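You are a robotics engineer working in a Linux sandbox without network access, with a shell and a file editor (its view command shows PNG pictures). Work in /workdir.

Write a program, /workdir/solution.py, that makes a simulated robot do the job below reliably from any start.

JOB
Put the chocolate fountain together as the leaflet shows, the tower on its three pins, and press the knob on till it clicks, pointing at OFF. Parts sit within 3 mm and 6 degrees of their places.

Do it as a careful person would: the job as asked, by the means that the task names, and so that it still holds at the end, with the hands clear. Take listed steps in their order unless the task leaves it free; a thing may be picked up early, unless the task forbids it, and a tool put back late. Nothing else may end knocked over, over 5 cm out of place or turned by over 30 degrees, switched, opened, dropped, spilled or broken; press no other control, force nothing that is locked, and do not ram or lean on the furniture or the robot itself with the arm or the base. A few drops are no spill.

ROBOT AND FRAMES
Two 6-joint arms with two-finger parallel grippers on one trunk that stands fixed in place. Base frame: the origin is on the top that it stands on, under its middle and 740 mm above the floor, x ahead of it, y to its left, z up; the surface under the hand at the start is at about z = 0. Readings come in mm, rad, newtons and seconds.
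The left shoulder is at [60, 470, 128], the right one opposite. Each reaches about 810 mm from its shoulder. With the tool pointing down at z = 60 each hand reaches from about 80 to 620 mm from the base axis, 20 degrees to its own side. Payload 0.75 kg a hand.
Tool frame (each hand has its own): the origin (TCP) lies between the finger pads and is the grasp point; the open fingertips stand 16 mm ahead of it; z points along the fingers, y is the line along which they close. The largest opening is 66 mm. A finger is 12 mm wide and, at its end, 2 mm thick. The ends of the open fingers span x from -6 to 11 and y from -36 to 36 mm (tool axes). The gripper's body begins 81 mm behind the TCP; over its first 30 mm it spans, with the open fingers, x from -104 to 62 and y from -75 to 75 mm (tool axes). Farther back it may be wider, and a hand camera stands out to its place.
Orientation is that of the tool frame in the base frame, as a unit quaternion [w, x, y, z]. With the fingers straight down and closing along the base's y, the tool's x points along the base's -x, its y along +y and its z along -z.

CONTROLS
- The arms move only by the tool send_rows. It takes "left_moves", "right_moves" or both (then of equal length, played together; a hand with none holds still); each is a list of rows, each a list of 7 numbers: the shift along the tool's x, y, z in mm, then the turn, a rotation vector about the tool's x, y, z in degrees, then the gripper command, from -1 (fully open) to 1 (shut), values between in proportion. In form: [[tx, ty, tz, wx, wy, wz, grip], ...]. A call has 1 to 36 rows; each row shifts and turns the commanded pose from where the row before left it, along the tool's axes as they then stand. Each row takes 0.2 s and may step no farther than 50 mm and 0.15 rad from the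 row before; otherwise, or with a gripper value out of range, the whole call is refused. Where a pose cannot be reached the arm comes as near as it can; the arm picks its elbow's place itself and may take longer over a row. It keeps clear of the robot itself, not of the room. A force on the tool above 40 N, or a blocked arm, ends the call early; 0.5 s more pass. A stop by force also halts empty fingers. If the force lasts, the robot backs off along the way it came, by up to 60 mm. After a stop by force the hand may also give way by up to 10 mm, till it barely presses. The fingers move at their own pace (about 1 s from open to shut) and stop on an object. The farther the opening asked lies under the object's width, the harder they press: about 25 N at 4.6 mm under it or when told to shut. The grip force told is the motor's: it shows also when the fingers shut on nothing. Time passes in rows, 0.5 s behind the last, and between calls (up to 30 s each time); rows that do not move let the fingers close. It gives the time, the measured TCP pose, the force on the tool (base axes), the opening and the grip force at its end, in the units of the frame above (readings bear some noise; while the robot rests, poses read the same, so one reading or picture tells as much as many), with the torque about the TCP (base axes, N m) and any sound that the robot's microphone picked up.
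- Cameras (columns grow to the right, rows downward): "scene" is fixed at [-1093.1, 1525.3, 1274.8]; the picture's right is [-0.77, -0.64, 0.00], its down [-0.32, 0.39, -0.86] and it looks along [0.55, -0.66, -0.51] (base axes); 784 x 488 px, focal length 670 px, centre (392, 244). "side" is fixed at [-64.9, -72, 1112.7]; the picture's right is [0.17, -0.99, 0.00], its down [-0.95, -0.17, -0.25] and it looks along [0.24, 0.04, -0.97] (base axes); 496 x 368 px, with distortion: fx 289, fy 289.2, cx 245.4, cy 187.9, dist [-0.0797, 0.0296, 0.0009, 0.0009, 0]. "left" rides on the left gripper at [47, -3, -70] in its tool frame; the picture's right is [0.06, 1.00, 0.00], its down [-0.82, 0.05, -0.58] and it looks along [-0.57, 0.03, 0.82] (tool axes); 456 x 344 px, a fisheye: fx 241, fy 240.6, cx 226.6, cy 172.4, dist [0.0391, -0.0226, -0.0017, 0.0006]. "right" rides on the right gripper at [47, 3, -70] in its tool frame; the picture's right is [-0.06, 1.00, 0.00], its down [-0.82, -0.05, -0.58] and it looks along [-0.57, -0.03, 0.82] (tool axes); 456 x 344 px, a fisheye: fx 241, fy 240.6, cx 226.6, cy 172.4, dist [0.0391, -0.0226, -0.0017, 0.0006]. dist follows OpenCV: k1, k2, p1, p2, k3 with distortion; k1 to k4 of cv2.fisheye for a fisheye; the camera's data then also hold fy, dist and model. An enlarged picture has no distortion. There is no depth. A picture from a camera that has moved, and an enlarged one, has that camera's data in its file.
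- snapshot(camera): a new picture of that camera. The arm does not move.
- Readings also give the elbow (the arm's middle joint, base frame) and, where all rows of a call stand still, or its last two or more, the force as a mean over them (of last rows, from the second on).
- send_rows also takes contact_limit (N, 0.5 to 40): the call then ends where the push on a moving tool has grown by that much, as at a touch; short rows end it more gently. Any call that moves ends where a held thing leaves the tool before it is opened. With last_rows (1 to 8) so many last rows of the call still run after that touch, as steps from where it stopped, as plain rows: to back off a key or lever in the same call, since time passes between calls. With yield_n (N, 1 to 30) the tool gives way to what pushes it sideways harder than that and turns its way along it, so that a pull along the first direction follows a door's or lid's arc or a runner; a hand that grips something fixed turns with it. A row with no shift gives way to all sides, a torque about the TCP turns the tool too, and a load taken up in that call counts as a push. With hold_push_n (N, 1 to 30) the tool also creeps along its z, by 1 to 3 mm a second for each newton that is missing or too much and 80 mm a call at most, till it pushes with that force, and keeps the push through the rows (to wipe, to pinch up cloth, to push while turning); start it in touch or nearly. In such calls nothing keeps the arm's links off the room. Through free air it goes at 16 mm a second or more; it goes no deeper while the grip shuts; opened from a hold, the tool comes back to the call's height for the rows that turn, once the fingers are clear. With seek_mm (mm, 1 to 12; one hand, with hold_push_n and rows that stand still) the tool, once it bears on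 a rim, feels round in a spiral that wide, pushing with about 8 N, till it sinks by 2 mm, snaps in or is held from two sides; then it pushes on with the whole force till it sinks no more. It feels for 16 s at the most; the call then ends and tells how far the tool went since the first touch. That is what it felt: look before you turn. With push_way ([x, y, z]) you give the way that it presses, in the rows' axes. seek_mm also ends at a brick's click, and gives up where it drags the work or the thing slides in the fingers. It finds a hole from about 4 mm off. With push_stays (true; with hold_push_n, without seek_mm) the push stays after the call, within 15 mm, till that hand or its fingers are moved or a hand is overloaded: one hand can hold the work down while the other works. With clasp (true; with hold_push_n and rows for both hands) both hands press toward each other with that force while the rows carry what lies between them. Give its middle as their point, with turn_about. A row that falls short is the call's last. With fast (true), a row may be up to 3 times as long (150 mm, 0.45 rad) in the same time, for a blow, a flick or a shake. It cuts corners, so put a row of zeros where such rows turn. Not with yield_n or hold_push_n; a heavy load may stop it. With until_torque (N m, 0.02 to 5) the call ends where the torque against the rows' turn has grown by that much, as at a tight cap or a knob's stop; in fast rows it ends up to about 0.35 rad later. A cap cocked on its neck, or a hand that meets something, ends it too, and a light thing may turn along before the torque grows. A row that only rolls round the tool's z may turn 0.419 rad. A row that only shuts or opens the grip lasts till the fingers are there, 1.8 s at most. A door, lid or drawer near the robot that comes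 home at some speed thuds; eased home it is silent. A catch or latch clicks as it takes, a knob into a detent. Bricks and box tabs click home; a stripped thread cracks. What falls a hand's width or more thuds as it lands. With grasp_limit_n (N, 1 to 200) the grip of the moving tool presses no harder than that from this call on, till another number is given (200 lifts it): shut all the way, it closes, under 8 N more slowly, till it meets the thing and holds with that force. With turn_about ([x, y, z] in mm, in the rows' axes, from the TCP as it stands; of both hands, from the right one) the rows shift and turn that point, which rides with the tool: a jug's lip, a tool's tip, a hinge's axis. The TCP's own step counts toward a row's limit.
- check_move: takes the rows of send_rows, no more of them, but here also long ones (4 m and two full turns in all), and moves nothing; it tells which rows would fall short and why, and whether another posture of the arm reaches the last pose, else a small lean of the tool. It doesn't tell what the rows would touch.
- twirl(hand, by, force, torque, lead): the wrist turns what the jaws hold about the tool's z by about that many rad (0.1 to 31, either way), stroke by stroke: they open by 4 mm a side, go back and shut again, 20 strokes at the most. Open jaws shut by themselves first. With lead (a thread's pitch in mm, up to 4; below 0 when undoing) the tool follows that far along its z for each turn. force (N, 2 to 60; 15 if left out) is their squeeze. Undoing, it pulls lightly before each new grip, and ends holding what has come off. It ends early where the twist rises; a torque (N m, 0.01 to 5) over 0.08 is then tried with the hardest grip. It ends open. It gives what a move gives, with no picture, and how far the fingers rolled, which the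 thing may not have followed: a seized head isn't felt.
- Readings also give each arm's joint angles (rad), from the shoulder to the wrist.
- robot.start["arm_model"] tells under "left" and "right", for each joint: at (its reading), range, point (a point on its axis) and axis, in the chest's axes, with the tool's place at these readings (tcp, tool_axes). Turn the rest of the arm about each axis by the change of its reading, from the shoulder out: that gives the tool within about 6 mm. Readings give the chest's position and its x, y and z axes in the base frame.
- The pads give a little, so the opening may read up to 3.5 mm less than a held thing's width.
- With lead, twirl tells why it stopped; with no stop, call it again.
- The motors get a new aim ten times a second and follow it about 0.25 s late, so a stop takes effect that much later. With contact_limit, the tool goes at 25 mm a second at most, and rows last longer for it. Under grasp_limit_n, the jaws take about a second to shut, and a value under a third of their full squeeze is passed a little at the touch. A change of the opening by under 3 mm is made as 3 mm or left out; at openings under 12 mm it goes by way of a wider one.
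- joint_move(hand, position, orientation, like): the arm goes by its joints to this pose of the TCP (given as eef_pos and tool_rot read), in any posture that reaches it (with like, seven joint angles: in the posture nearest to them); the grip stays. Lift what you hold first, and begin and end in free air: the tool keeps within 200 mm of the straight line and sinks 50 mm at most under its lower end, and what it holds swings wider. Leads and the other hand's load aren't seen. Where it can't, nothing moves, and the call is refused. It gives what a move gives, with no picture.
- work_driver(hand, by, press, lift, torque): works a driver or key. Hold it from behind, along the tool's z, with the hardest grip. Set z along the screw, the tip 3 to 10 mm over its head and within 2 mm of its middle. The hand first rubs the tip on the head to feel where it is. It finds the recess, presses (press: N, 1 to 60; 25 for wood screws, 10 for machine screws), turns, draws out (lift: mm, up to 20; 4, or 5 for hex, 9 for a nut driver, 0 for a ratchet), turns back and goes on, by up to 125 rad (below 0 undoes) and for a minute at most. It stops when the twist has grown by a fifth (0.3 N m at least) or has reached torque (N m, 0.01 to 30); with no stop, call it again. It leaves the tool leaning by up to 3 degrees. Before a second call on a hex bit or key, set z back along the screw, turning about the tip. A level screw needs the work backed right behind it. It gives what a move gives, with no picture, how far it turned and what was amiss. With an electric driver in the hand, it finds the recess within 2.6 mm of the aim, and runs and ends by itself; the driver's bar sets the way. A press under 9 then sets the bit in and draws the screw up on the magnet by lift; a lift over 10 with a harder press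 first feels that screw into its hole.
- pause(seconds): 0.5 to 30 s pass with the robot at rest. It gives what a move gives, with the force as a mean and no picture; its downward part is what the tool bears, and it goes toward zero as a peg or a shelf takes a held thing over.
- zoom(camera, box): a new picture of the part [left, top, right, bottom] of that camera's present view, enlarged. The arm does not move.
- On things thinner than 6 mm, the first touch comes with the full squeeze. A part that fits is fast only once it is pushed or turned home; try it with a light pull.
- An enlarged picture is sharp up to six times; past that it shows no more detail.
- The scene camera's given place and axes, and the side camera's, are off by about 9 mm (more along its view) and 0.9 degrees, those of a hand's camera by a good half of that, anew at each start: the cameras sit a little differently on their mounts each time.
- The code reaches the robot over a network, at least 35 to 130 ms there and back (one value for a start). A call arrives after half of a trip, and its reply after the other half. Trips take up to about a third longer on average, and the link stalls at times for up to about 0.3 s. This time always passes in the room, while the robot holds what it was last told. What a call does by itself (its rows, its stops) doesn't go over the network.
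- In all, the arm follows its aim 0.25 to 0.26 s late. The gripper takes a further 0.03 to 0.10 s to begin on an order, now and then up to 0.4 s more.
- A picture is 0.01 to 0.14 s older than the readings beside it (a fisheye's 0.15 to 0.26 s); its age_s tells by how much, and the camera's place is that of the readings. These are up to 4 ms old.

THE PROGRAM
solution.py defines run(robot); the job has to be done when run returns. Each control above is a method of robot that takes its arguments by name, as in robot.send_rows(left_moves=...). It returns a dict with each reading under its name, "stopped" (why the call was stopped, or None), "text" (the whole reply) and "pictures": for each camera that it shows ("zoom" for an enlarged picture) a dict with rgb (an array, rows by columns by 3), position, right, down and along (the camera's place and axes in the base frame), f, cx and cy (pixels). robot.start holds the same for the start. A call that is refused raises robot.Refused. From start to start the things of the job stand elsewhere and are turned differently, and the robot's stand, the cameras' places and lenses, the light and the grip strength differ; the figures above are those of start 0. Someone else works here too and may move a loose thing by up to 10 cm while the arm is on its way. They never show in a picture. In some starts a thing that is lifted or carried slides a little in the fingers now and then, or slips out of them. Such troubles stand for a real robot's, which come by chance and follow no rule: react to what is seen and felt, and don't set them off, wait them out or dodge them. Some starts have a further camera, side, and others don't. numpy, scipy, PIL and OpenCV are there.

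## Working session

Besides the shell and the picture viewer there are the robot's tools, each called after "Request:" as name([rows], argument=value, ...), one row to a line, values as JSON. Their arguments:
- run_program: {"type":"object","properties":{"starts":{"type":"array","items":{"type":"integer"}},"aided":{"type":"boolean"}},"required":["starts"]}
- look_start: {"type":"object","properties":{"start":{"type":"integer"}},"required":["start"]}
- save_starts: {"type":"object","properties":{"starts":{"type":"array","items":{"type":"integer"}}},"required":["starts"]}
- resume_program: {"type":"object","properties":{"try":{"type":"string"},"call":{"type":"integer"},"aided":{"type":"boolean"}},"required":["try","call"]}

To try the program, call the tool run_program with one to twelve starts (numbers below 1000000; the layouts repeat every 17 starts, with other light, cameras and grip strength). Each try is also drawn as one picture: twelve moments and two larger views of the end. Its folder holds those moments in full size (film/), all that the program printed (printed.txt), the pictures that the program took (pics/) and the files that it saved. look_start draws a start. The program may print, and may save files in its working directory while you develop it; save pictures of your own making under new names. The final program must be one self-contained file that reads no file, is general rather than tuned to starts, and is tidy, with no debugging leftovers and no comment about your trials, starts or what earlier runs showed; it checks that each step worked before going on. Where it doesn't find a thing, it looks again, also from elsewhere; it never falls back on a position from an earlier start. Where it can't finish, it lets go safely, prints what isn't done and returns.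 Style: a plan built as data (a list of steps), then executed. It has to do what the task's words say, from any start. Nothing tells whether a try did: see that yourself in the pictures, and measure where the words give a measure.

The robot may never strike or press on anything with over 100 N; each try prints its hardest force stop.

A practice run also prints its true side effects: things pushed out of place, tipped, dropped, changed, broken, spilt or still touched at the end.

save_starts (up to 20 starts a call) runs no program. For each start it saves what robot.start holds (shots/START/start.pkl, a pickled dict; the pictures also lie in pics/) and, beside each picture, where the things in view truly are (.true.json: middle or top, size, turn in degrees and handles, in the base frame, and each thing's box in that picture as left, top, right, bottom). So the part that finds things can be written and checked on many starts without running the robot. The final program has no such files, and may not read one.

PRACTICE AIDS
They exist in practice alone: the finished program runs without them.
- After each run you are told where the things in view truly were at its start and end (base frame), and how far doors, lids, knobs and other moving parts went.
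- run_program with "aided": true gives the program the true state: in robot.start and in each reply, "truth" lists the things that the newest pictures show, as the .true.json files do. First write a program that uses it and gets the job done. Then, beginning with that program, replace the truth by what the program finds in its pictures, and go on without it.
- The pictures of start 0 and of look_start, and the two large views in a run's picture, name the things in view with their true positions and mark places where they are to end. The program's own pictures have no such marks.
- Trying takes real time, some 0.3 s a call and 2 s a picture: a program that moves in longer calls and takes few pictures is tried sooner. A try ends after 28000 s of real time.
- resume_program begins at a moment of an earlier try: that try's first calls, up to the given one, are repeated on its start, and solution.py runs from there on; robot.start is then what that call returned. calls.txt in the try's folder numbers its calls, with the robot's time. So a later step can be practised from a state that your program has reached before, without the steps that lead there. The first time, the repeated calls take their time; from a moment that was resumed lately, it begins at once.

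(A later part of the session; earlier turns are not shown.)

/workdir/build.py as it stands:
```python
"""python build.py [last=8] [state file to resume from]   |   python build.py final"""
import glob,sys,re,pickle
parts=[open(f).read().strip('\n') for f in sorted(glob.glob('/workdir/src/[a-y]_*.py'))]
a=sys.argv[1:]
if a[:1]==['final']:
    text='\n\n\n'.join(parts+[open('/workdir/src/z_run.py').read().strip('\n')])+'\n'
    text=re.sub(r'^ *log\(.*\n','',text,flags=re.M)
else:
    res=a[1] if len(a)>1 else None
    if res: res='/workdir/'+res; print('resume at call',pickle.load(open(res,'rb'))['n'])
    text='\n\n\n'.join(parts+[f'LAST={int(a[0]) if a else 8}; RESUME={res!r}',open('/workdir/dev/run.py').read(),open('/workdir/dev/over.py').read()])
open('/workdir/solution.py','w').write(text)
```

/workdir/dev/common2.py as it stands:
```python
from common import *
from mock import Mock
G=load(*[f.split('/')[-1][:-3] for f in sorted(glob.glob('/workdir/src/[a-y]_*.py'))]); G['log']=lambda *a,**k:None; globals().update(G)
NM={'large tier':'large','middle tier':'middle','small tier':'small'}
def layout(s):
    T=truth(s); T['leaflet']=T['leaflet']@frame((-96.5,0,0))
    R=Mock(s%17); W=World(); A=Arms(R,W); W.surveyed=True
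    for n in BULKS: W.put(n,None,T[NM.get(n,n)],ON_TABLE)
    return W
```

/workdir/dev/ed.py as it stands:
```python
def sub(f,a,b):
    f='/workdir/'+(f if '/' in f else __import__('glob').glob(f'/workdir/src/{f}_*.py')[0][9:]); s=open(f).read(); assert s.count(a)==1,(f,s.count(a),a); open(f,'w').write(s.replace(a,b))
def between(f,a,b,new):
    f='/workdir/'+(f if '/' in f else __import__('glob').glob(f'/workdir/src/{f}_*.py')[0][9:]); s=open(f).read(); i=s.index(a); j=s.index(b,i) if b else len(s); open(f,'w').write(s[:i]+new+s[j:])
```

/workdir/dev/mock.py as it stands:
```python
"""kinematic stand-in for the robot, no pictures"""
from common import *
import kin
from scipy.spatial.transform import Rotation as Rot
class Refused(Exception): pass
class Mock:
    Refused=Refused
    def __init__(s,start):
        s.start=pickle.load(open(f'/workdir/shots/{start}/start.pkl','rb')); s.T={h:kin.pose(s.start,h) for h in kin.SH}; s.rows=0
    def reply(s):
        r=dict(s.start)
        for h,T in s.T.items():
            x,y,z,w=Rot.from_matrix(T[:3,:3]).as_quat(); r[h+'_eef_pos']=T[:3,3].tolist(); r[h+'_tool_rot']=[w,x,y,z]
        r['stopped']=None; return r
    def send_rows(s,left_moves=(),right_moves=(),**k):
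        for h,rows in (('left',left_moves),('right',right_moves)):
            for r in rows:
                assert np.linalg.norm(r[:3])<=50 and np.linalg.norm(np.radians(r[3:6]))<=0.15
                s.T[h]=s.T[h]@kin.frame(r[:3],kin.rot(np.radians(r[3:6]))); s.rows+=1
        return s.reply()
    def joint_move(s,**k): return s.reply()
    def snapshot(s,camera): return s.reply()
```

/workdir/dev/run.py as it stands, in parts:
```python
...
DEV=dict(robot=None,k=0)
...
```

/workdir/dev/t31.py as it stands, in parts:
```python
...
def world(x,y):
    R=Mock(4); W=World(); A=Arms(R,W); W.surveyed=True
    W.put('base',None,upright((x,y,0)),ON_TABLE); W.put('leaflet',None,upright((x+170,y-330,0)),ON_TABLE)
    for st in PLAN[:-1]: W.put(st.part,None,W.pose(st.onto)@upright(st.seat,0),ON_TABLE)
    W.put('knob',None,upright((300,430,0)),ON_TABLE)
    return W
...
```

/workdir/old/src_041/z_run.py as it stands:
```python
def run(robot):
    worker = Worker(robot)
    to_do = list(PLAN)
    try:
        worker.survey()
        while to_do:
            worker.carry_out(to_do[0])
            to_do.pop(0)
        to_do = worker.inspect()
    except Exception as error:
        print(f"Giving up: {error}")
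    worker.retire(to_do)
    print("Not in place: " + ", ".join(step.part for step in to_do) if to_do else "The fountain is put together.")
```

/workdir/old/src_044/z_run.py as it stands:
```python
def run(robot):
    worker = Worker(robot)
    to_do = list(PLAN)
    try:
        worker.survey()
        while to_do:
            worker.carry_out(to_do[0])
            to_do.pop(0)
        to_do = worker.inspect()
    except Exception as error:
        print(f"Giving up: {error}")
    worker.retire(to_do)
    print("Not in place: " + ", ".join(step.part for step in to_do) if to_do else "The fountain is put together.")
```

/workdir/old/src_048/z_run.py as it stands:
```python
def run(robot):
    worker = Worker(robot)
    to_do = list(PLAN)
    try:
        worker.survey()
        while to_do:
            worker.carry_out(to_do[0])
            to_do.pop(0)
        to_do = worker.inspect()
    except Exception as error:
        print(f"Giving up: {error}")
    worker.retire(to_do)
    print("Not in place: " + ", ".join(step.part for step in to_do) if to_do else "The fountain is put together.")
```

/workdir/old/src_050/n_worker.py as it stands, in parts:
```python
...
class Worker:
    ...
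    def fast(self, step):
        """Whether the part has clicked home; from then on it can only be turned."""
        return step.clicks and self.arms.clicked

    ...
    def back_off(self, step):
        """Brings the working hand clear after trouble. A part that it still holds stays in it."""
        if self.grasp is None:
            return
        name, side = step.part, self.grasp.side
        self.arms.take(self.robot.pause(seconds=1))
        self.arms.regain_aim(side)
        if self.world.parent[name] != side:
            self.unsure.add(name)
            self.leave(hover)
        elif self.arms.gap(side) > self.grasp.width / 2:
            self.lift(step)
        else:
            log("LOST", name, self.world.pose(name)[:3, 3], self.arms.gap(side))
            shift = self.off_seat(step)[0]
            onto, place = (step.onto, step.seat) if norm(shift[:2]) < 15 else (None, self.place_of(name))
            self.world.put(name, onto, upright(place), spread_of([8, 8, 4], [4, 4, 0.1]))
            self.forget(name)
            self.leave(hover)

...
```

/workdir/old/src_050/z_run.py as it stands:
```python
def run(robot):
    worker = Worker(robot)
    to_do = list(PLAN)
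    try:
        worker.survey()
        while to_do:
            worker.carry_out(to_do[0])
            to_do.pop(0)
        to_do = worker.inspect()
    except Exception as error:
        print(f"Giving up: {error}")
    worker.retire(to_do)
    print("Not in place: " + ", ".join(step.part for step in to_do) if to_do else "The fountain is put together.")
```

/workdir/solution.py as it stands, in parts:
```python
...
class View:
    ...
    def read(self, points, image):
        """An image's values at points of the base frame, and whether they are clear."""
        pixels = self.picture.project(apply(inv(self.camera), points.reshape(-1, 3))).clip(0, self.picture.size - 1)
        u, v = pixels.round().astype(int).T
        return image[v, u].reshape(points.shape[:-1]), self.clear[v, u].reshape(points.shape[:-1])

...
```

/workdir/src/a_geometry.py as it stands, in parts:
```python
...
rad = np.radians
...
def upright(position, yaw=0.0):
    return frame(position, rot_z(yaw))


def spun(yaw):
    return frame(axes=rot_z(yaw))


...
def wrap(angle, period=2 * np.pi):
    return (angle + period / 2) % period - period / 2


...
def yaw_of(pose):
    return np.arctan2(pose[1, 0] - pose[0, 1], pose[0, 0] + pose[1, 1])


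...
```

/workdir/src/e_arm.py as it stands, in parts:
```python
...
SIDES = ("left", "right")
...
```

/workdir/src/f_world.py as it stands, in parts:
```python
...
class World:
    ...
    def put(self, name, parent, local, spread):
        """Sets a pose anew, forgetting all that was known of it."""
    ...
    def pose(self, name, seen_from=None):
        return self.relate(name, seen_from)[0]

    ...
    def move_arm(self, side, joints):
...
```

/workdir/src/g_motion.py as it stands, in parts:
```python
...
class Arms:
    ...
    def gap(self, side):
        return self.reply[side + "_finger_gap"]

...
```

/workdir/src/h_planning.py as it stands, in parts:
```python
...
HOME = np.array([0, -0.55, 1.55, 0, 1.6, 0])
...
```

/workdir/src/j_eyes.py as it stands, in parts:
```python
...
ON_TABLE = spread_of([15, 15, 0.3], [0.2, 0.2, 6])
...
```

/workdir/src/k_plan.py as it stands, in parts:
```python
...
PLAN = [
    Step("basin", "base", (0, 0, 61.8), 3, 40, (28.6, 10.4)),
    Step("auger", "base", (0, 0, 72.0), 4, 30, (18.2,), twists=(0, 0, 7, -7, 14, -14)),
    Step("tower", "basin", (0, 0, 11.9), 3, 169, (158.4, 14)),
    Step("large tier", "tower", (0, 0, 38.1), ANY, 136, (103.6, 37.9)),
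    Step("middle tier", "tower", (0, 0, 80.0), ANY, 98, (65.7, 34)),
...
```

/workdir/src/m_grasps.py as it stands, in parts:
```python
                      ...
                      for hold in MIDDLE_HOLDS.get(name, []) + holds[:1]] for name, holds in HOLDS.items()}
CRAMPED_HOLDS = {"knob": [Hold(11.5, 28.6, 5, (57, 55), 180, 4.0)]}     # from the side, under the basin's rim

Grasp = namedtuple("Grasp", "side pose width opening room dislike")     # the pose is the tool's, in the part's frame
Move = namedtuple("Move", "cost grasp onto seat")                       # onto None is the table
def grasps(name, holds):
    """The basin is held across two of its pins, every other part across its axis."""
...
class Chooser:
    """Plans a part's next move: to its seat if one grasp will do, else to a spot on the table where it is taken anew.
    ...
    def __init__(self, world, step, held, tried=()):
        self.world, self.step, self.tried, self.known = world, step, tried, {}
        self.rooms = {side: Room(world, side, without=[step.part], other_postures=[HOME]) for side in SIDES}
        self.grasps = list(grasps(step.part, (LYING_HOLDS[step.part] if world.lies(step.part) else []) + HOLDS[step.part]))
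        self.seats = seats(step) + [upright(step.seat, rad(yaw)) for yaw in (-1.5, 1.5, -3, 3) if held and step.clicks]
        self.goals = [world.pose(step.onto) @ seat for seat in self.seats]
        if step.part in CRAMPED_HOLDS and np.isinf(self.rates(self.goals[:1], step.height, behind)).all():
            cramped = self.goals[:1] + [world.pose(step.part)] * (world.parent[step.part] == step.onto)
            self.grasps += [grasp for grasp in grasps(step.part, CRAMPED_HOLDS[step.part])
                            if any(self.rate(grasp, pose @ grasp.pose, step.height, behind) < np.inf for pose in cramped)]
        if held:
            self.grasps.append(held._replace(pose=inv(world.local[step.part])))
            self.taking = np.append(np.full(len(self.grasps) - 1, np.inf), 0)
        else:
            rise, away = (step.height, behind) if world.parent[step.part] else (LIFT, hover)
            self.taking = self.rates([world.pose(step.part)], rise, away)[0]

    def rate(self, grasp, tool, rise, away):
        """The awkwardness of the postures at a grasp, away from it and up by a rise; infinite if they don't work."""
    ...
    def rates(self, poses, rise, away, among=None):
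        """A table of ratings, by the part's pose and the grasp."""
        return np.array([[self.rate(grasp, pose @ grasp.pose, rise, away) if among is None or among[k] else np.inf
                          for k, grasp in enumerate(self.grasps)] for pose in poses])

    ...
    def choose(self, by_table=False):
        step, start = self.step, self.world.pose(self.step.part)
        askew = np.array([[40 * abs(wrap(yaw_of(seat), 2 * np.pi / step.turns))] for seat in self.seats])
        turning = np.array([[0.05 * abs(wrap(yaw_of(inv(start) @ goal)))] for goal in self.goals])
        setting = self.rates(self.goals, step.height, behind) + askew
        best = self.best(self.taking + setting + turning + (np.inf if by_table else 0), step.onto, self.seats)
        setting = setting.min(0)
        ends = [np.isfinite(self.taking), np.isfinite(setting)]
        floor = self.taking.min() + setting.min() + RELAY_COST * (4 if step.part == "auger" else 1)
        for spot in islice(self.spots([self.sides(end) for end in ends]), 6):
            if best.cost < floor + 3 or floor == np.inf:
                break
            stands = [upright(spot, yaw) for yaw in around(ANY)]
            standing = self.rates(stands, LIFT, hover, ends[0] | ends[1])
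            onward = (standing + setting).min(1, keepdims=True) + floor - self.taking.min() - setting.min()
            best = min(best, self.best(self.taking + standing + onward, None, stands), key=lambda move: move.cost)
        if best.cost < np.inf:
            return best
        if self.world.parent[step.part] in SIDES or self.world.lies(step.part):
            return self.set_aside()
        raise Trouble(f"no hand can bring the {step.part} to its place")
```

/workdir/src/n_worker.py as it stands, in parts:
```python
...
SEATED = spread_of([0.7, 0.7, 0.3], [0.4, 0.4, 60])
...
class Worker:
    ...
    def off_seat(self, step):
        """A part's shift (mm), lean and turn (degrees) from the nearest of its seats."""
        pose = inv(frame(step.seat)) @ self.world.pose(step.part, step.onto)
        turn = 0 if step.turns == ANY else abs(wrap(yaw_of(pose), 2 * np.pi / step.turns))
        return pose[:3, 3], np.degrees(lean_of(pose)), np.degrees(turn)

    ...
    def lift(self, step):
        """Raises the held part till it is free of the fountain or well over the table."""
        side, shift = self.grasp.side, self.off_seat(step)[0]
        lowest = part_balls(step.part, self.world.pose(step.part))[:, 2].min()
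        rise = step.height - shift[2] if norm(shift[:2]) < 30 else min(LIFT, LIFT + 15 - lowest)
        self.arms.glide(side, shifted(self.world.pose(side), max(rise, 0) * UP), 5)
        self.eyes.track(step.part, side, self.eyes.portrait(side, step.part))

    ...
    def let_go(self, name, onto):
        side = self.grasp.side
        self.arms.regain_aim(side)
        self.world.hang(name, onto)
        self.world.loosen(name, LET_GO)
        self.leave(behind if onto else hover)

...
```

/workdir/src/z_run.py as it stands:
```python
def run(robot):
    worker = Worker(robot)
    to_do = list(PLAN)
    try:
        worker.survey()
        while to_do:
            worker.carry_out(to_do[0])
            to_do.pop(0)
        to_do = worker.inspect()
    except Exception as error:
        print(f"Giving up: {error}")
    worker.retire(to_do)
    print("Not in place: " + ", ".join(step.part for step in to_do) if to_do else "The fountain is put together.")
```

```bash
cd /workdir; cp old/final_050.py solution.py; for s in 666 700 717 683 734 663 664; do echo == $s; grep -E "heard|move knob|TROUBLE|gap knob" runs/055_start$s/log.txt | cut -c1-130 | head -24; done
```

```text
== 666
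68 move knob left 23.32 None [330. 475.   0.] [-0.54 -0.2  -0.82]
77 gap knob 27.70 28.60
91 move knob left 14.47 base [-112.1    0.    30.3] [ 0.17 -0.81 -0.57]
101 gap knob 27.40 28.60
132 REPLY send_rows {'heard': 'snap'}
137 move knob left 18.81 None [330. 475.   0.] [-0.09  0.   -1.  ]
153 gap knob 27.70 28.60
156 REPLY send_rows {'heard': 'pop'}
178 move knob left 18.35 None [505. 230.   0.] [-0.58 -0.14 -0.8 ]
188 gap knob 27.60 28.60
209 move knob left 15.64 None [470. 160.   0.] [ 0.24 -0.35 -0.91]
215 TROUBLE the left arm stopped short: stopped in row 9 (left hand): the force on the tool passed its limit at 40 N (the readings
221 move knob left 15.69 None [470. 160.   0.] [ 0.42  0.03 -0.91]
231 TROUBLE the knob is not where it was
236 move knob left 15.87 None [295. 405.   0.] [-0.07 -0.25 -0.96]
244 gap knob 27.90 28.60
251 TROUBLE the left arm stopped short: stopped in row 13 (left hand): the force on the tool passed its limit at 45 N (the reading
255 move knob left 14.41 None [295. 405.   0.] [-0.15  0.14 -0.98]
266 move knob left 7.97 base [-112.1    0.    30.3] [-0.08 -0.02 -1.  ]
273 TROUBLE the left arm stopped short: stopped in row 7 (left hand): the force on the tool passed its limit at 40 N (the readings
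282 move knob left 9.83 base [-112.1    0.    30.3] [-0.08 -0.04 -1.  ]
287 TROUBLE the knob is not where it was
300 move knob left 18.27 None [225. 335.   0.] [-0.03 -0.26 -0.97]
306 TROUBLE the left arm stopped short: stopped in row 7 (left hand): the force on the tool passed its limit at 49 N (the readings
== 700
38 TROUBLE the left arm stopped short: stopped in row 11 (left hand): the held thing left the tool; the commanded pose is now the 
58 TROUBLE the left arm stopped short: stopped in row 7 (left hand): the held thing left the tool; the commanded pose is now the m
106 move knob left 23.60 None [330. 475.   0.] [-0.54 -0.19 -0.82]
114 gap knob 27.60 28.60
129 move knob left 14.63 base [-112.1    0.    30.3] [ 0.17 -0.81 -0.56]
139 gap knob 27.40 28.60
168 REPLY send_rows {'heard': 'snap'}
173 move knob left 18.22 None [330. 475.   0.] [-0.09  0.01 -1.  ]
189 gap knob 27.60 28.60
192 REPLY send_rows {'heard': 'pop'}
214 move knob left 18.08 None [295. 405.   0.] [-0.59 -0.12 -0.8 ]
222 gap knob 27.60 28.60
235 move knob left 8.80 base [-112.1    0.    30.3] [ 0.1   0.02 -0.99]
243 gap knob 28.10 28.60
252 TROUBLE the knob and the base are not seen together
== 717
39 TROUBLE the left arm stopped short: stopped in row 12 (left hand): the held thing left the tool; the commanded pose is now the 
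89 move knob left 22.16 None [365. 475.   0.] [-0.54 -0.2  -0.82]
102 gap knob 27.60 28.60
116 move knob left 13.26 base [-112.1    0.    30.3] [ 0.13 -0.81 -0.57]
125 gap knob 27.40 28.60
151 REPLY send_rows {'heard': 'snap'}
156 move knob left 18.25 None [295. 440.   0.] [-0.09  0.   -1.  ]
172 gap knob 27.60 28.60
175 REPLY send_rows {'heard': 'pop'}
185 move knob left 8.28 base [-112.1    0.    30.3] [-0.09  0.01 -1.  ]
194 gap knob 28.10 28.60
202 TROUBLE the knob and the base are not seen together
== 683
68 move knob left 21.17 None [365. 475.   0.] [-0.54 -0.19 -0.82]
76 gap knob 27.40 28.60
90 move knob left 12.40 base [-112.1    0.    30.3] [-0.08  0.03 -1.  ]
98 gap knob 27.50 28.60
132 TROUBLE the knob does not click
135 move knob left 10.48 base [-112.1    0.    30.3] [-0.07  0.01 -1.  ]
170 TROUBLE the knob does not click
173 move knob left 16.56 None [295. 440.   0.] [-0.12 -0.01 -0.99]
188 move knob left 14.94 base [-112.1    0.    30.3] [-0.07 -0.02 -1.  ]
196 gap knob 27.50 28.60
230 TROUBLE the knob does not click
233 move knob left 17.65 None [260. 370.   0.] [-0.06  0.01 -1.  ]
245 move knob left 16.45 base [-112.1    0.    30.3] [-0.09  0.03 -1.  ]
253 gap knob 27.50 28.60
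282 TROUBLE the knob does not click
285 move knob left 18.66 None [505. 230.   0.] [-0.07 -0.   -1.  ]
297 move knob left 17.86 base [-112.1    0.    30.3] [-0.02  0.09 -1.  ]
308 gap knob 27.50 28.60
344 REPLY send_rows {'heard': 'snap'}
350 move knob left 28.94 None [295. 440.   0.] [-0.07 -0.01 -1.  ]
364 gap knob 27.00 28.60
367 REPLY send_rows {'heard': 'pop'}
377 move knob left 12.99 base [-112.1    0.    30.3] [-0.05  0.06 -1.  ]
385 gap knob 28.00 28.60
== 734
66 move knob left 29.36 None [365. 475.   0.] [-0.57 -0.1  -0.82]
75 gap knob 27.80 28.60
89 move knob left 20.84 base [-112.1    0.    30.3] [ 0.   -0.83 -0.56]
98 gap knob 27.60 28.60
113 TROUBLE the left arm cannot reach along its line
116 move knob left 10.08 base [-112.1    0.    30.3] [ 0.17 -0.83 -0.53]
146 TROUBLE the knob does not click
149 move knob left 3.49 None [190. 300.  10.] [ 0.11 -0.86 -0.5 ]
164 move knob left 22.84 base [-112.1    0.    30.3] [-0.63 -0.52 -0.58]
173 gap knob 27.80 28.60
200 REPLY send_rows {'heard': 'snap'}
205 move knob left 18.97 None [295. 440.   0.] [-0.09  0.   -1.  ]
221 gap knob 27.30 28.60
222 REPLY send_rows {'heard': 'pop'}
234 move knob left 8.25 base [-112.1    0.    30.3] [-0.09 -0.   -1.  ]
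243 gap knob 28.10 28.60
275 TROUBLE the knob does not click
278 move knob left 6.75 base [-112.1    0.    30.3] [-0.06 -0.   -1.  ]
314 TROUBLE the knob does not click
317 move knob left 16.66 None [260. 370.   0.] [-0.06 -0.02 -1.  ]
333 move knob left 11.01 base [-112.1    0.    30.3] [-0.07  0.04 -1.  ]
342 gap knob 28.10 28.60
371 REPLY send_rows {'heard': 'snap'}
== 663
73 move knob left 9.32 base [-112.1    0.    30.3] [-0.01 -0.26 -0.97]
82 gap knob 27.60 28.60
110 REPLY send_rows {'heard': 'snap'}
116 move knob left 5.16 base [-112.1    0.    30.3] [ 0.08 -0.02 -1.  ]
125 gap knob 28.00 28.60
128 REPLY send_rows {'heard': 'pop'}
155 TROUBLE the left arm cannot reach along its line
158 move knob left 4.64 base [-112.1    0.    30.3] [ 0.26  0.01 -0.96]
191 REPLY send_rows {'heard': 'snap'}
== 664
72 move knob left 23.96 None [470. 475.   0.] [-0.56 -0.13 -0.82]
82 gap knob 27.90 28.60
95 move knob left 15.60 base [-112.1    0.    30.3] [-0.1   0.09 -0.99]
104 gap knob 27.00 28.60
129 REPLY send_rows {'heard': 'snap'}
135 move knob left 6.77 base [-112.1    0.    30.3] [ 0.09 -0.03 -1.  ]
144 gap knob 27.70 28.60
145 REPLY send_rows {'heard': 'pop'}
165 REPLY send_rows {'stopped': 'stopped in row 8 (left hand): it sank and bears again, or is held from two sides; the commanded p
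```

View /workdir/runs/055_start717/film.png

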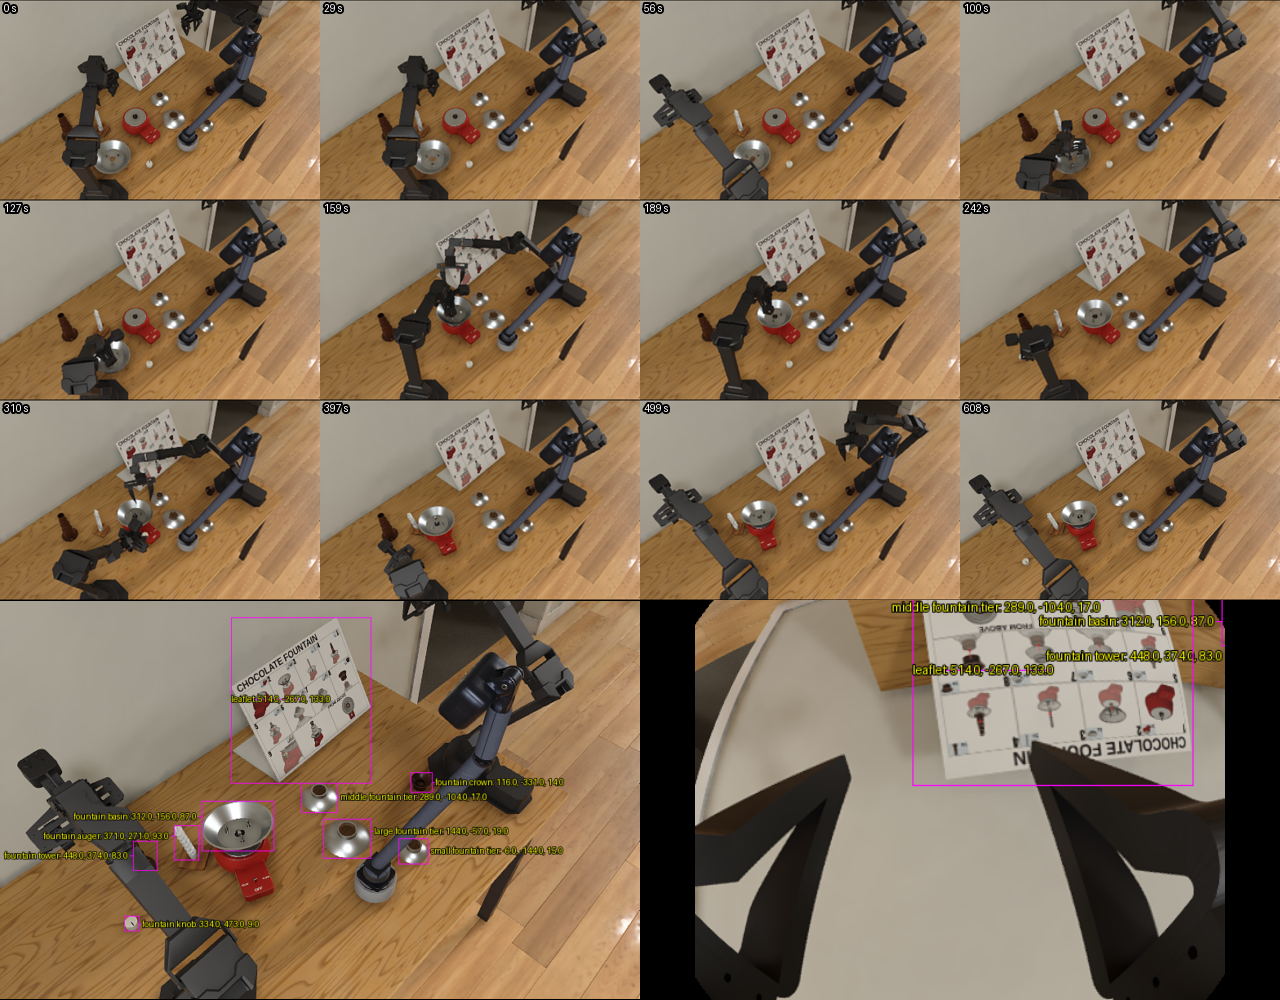

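```bash
cd /workdir; grep -h "REPLY \(zoom\|snapshot\)" runs/*/log.txt | head -5; echo ---; cp old/src_050/*.py src/; cd dev && python - <<'E'
from ed import *
sub('n','''        """Whether the part has clicked home; from then on it can only be turned."""''',
'''        """Whether the part has clicked home; from then on it is only turned, for a pull would take the base along."""''')
sub('n','''        """Brings the working hand clear after trouble. A part that it still holds stays in it."""''',
 '''        """Brings the working hand clear after trouble. A loose part that it still holds stays in it."""''')
sub('n','''        elif self.arms.gap(side) > self.grasp.width / 2:
            self.lift(step)
''','''        elif self.fast(step):
            self.unsure.add(name)
            self.let_go(name, step.onto)
        elif self.arms.gap(side) > self.grasp.width / 2:
            self.lift(step)
''')
sub('m','''     # from the side, under the basin's rim
''','''     # from the side, under the basin's rim
CRAMPED_LEAD = rad(2)                                                    # so held, the knob rolls back as it is pressed
''')
sub('m','''        self.goals = [world.pose(step.onto) @ seat for seat in self.seats]
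        if step.part in CRAMPED_HOLDS and np.isinf(self.rates(self.goals[:1], step.height, behind)).all():
            self.grasps += [grasp for grasp in grasps(step.part, CRAMPED_HOLDS[step.part])
                            if self.rate(grasp, self.goals[0] @ grasp.pose, step.height, behind) < np.inf]
''','''        self.askew = np.array([[abs(wrap(yaw_of(seat), 2 * np.pi / step.turns))] for seat in self.seats])
        onto = world.pose(step.onto)
        if step.part in CRAMPED_HOLDS and np.isinf(self.rates([onto @ self.seats[0]], step.height, behind)).all():
            self.seats = [seat @ spun(CRAMPED_LEAD * (world.parent[step.part] != step.onto)) for seat in self.seats]
            self.grasps += [grasp for grasp in grasps(step.part, CRAMPED_HOLDS[step.part])
                            if self.rate(grasp, onto @ self.seats[0] @ grasp.pose, step.height, behind) < np.inf]
        self.goals = [onto @ seat for seat in self.seats]
''')
sub('m','''        askew = np.array([[40 * abs(wrap(yaw_of(seat), 2 * np.pi / step.turns))] for seat in self.seats])
''','')
sub('m','''step.height, behind) + askew''','''step.height, behind) + 40 * self.askew''')
E
cat > t54.py <<'E'
from common2 import *
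import time
for lay in (3,0):
  for err in (None,-8,-5,5):
    W=layout(lay)
    for st in PLAN[:7 if err is None else 8]: W.put(st.part,st.onto,upright(st.seat,rad(err or 0)*st.clicks),SEATED)
    for h in SIDES: W.move_arm(h,HOME.copy())
    t=time.time()
    try:
        m=Chooser(W,PLAN[-1],None).choose(); print(lay,err,round(m.cost,1),m.onto,m.grasp.side,(W.pose('knob')@m.grasp.pose)[:3,2].round(2),np.degrees(yaw_of(m.seat)),round(time.time()-t,1))
        if not m.onto:
            W.put('knob',None,m.seat,ON_TABLE); m=Chooser(W,PLAN[-1],None).choose(); print('   then',round(m.cost,1),m.onto,m.grasp.side,np.degrees(yaw_of(m.seat)))
    except Trouble as e: print(lay,err,e)
E
OMP_NUM_THREADS=1 python t54.py
cat > over_knob.py <<'E'
_seats=seats; ERR=-7
def seats(step):
    return [upright(step.seat,rad(ERR))] if step.clicks and not DEV.get('once') else _seats(step)
_press=Worker.press
def press(self,side):
    _press(self,side); print('clicked; planted error',0 if DEV.get('once') else ERR); DEV['once']=True
Worker.press=press
_seated=Worker.seated
def seated(self,step):
    if step.clicks: print('seated?',self.world.parent[step.part],self.arms.clicked,np.hstack(self.off_seat(step)).round(1))
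    return _seated(self,step)
Worker.seated=seated
E
cd ..; cp dev/over_knob.py dev/over.py; python build.py 8 runs/046_start564/state7.pkl; : > dev/over.py; head -3 runs/046_start564/calls.txt; grep -n "^314 " runs/046_start564/calls.txt
```

```text
---
3 None 18.1 None left [-0.54 -0.2  -0.82] 0.0 2.7
   then 9.2 base left 2.0
3 -8 no hand can bring the knob to its place
3 -5 14.3 base left [ 0.07 -0.84 -0.54] 0.0 0.9
3 5 14.4 base left [ 0.16 -0.82 -0.54] 0.0 0.8
0 None 4.3 base left [-0.02 -0.42 -0.91] 0.0 0.8
0 -8 4.4 base left [ 0.25 -0.08 -0.97] 0.0 0.9
0 -5 4.5 base left [ 0.25 -0.07 -0.97] 0.0 0.9
0 5 4.3 base left [ 0.25 -0.07 -0.97] 0.0 0.9
resume at call 314
1 0.8 s joint_move
2 1.6 s joint_move
3 7.2 s send_rows
314:314 599.3 s zoom
```

Request:
resume_program(try="046_start564", call=314)

```text
start 564: the program ran to its end; ended at 782 s after 75 calls; force stops 0; side effects: none; picture: runs/056_start564/film.png
truly, at the start (base frame, mm): fountain basin middle [191.0, 312.0, 17.0], turned 172.0 degrees; fountain auger middle [356.0, 250.0, 92.0], turned -70.0 degrees; fountain tower middle [448.0, 374.0, 83.0], turned 73.0 degrees; large fountain tier middle [144.0, -57.0, 19.0], turned 173.0 degrees; middle fountain tier middle [289.0, -104.0, 17.0], turned -77.0 degrees; small fountain tier middle [-6.0, -144.0, 15.0], turned 162.0 degrees; fountain crown middle [116.0, -331.0, 14.0], turned 98.0 degrees; fountain knob middle [47.0, 212.0, 9.0], turned 50.0 degrees; auger stand middle [356.0, 250.0, 13.0], turned -70.0 degrees; leaflet middle [514.0, -267.0, 133.0], turned -87.0 degrees; fountain base middle [223.0, 100.0, 45.0], turned -90.0 degrees
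truly, at the end (base frame, mm): fountain basin middle [261.0, 100.0, 79.0], turned 150.0 degrees; fountain auger middle [260.0, 100.0, 152.0], turned -90.0 degrees; fountain tower middle [261.0, 100.0, 157.0], turned 29.0 degrees; large fountain tier middle [261.0, 100.0, 131.0], turned 128.0 degrees; middle fountain tier middle [261.0, 100.0, 171.0], turned -107.0 degrees; small fountain tier middle [261.0, 100.0, 207.0], turned 101.0 degrees; fountain crown middle [260.0, 100.0, 242.0], turned -13.0 degrees; fountain knob middle [148.0, 101.0, 39.0], turned -96.0 degrees; leaflet middle [514.0, -267.0, 133.0], turned -87.0 degrees
seated? None False [-99.9 111.8 -31.1   0.3 139.2]
seated? None False [357.2 337.5 -31.    0.3   8.8]
clicked; planted error -7
seated? base True [ 0.1  0.4 -0.7  1.2  5.7]
knob: no hand can bring the knob to its place
seated? base True [ 0.1  0.4 -0.7  1.2  5.7]
knob: no hand can bring the knob to its place
seated? base True [ 0.1  0.4 -0.7  1.2  5.7]
knob: no hand can bring the knob to its place
seated? base True [ 0.1  0.4 -0.7  1.2  5.7]
knob: no hand can bring the knob to its place
seated? base True [ 0.1  0.4 -0.7  1.2  5.7]
knob: no hand can bring the knob to its place
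seated? base True [ 0.1  0.4 -0.7  1.2  5.7]
knob: no hand can bring the knob to its place
seated? base True [ 0.1  0.4 -0.7  1.2  5.7]
knob: no hand can bring the knob to its place
seated? base True [ 0.1  0.4 -0.7  1.2  5.7]
knob: no hand can bring the knob to its place
seated? base True [ 0.1  0.4 -0.7  1.2  5.7]
knob: no hand can bring the knob to its place
seated? base True [ 0.1  0.4 -0.7  1.2  5.7]
knob: no hand can bring the knob to its place
<run_path>.Trouble: the knob does not come to its place
NOT DONE ['knob']
```

```bash
cd /workdir; cp old/final_050.py solution.py; r=$(ls runs | tail -1); echo $r; grep -E "heard|move knob|TROUBLE|gap knob|turning|RESULT|inspect" runs/$r/log.txt | cut -c1-150
```

```text
056_start564
318 move knob left 23.41 None [505. 440.   0.] [-0.54 -0.19 -0.82]
329 gap knob 27.50 28.60
343 move knob left 14.46 base [-112.1    0.    30.3] [ 0.05 -0.82 -0.57]
355 gap knob 27.30 28.60
381 REPLY send_rows {'heard': 'snap'}
386 TROUBLE no hand can bring the knob to its place
386 TROUBLE no hand can bring the knob to its place
386 TROUBLE no hand can bring the knob to its place
386 TROUBLE no hand can bring the knob to its place
386 TROUBLE no hand can bring the knob to its place
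386 TROUBLE no hand can bring the knob to its place
386 TROUBLE no hand can bring the knob to its place
386 TROUBLE no hand can bring the knob to its place
386 TROUBLE no hand can bring the knob to its place
386 TROUBLE no hand can bring the knob to its place
    todo=PLAN[k:]; DEV['part']=PLAN[k].part; dump(w,k); w.carry_out(PLAN[k]); log('RESULT',PLAN[k].part,*w.off_seat(PLAN[k]))
```

```bash
cd /workdir; sed -i 's/ERR=-7/ERR=-5.9/' dev/over_knob.py; cp dev/over_knob.py dev/over.py; python build.py 8 runs/046_start564/state7.pkl; : > dev/over.py
```

```text
resume at call 314
```

Request:
resume_program(try="046_start564", call=314)

```text
start 564: the program ran to its end; ended at 815 s after 97 calls; force stops 0; side effects: none; picture: runs/057_start564/film.png
truly, at the start (base frame, mm): fountain basin middle [191.0, 312.0, 17.0], turned 172.0 degrees; fountain auger middle [356.0, 250.0, 92.0], turned -70.0 degrees; fountain tower middle [448.0, 374.0, 83.0], turned 73.0 degrees; large fountain tier middle [144.0, -57.0, 19.0], turned 173.0 degrees; middle fountain tier middle [289.0, -104.0, 17.0], turned -77.0 degrees; small fountain tier middle [-6.0, -144.0, 15.0], turned 162.0 degrees; fountain crown middle [116.0, -331.0, 14.0], turned 98.0 degrees; fountain knob middle [47.0, 212.0, 9.0], turned 50.0 degrees; auger stand middle [356.0, 250.0, 13.0], turned -70.0 degrees; leaflet middle [514.0, -267.0, 133.0], turned -87.0 degrees; fountain base middle [223.0, 100.0, 45.0], turned -90.0 degrees
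truly, at the end (base frame, mm): fountain basin middle [261.0, 98.0, 79.0], turned 152.0 degrees; fountain tower middle [260.0, 98.0, 157.0], turned 32.0 degrees; large fountain tier middle [260.0, 98.0, 131.0], turned 130.0 degrees; middle fountain tier middle [260.0, 98.0, 171.0], turned -105.0 degrees; small fountain tier middle [260.0, 98.0, 207.0], turned 104.0 degrees; fountain crown middle [260.0, 98.0, 242.0], turned -11.0 degrees; fountain knob middle [148.0, 96.0, 39.0], turned -93.0 degrees; leaflet middle [514.0, -267.0, 133.0], turned -87.0 degrees
seated? None False [-100.1  111.8  -31.1    0.3  139.3]
seated? None False [358.2 336.5 -31.1   0.8  13.2]
clicked; planted error -5.9
seated? base True [-0.1  0.1 -0.6  1.6  4.8]
seated? base True [-0.4 -3.6 -1.7  2.2  3.7]
seated? base True [-0.2 -0.7 -0.8  0.9  3.9]
```

```bash
cd /workdir; cp old/final_050.py solution.py; r=$(ls runs | tail -1); echo $r; grep -E "heard|move knob|TROUBLE|gap knob|turning|RESULT|inspect" runs/$r/log.txt | cut -c1-150
```

```text
057_start564
318 move knob left 22.66 None [505. 440.   0.] [-0.54 -0.19 -0.82]
327 gap knob 27.50 28.60
341 move knob left 13.94 base [-112.1    0.    30.3] [-0.02 -0.83 -0.56]
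354 gap knob 27.30 28.60
378 REPLY send_rows {'heard': 'snap'}
383 move knob left 16.16 base [-112.1    0.    30.3] [ 0.08 -0.82 -0.56]
397 gap knob 27.50 28.60
399 turning -3.02
401 turning -0.88
402 turning -1.55
408 RESULT knob [-0.09 -1.42 -0.15] 1.24 3.69
410 inspect [[0.2, 0.5, 0.1, 0.3, 0.2], [-0.2, 0.0, 0.0, 0.5, 1.6], [-0.3, -0.8, -0.3, 0.1, 0.4], [-0.1, 0.1, -0.2, 0.2, 0.0], [0.3, 0.2, 0.1, 0.1, 0.
```

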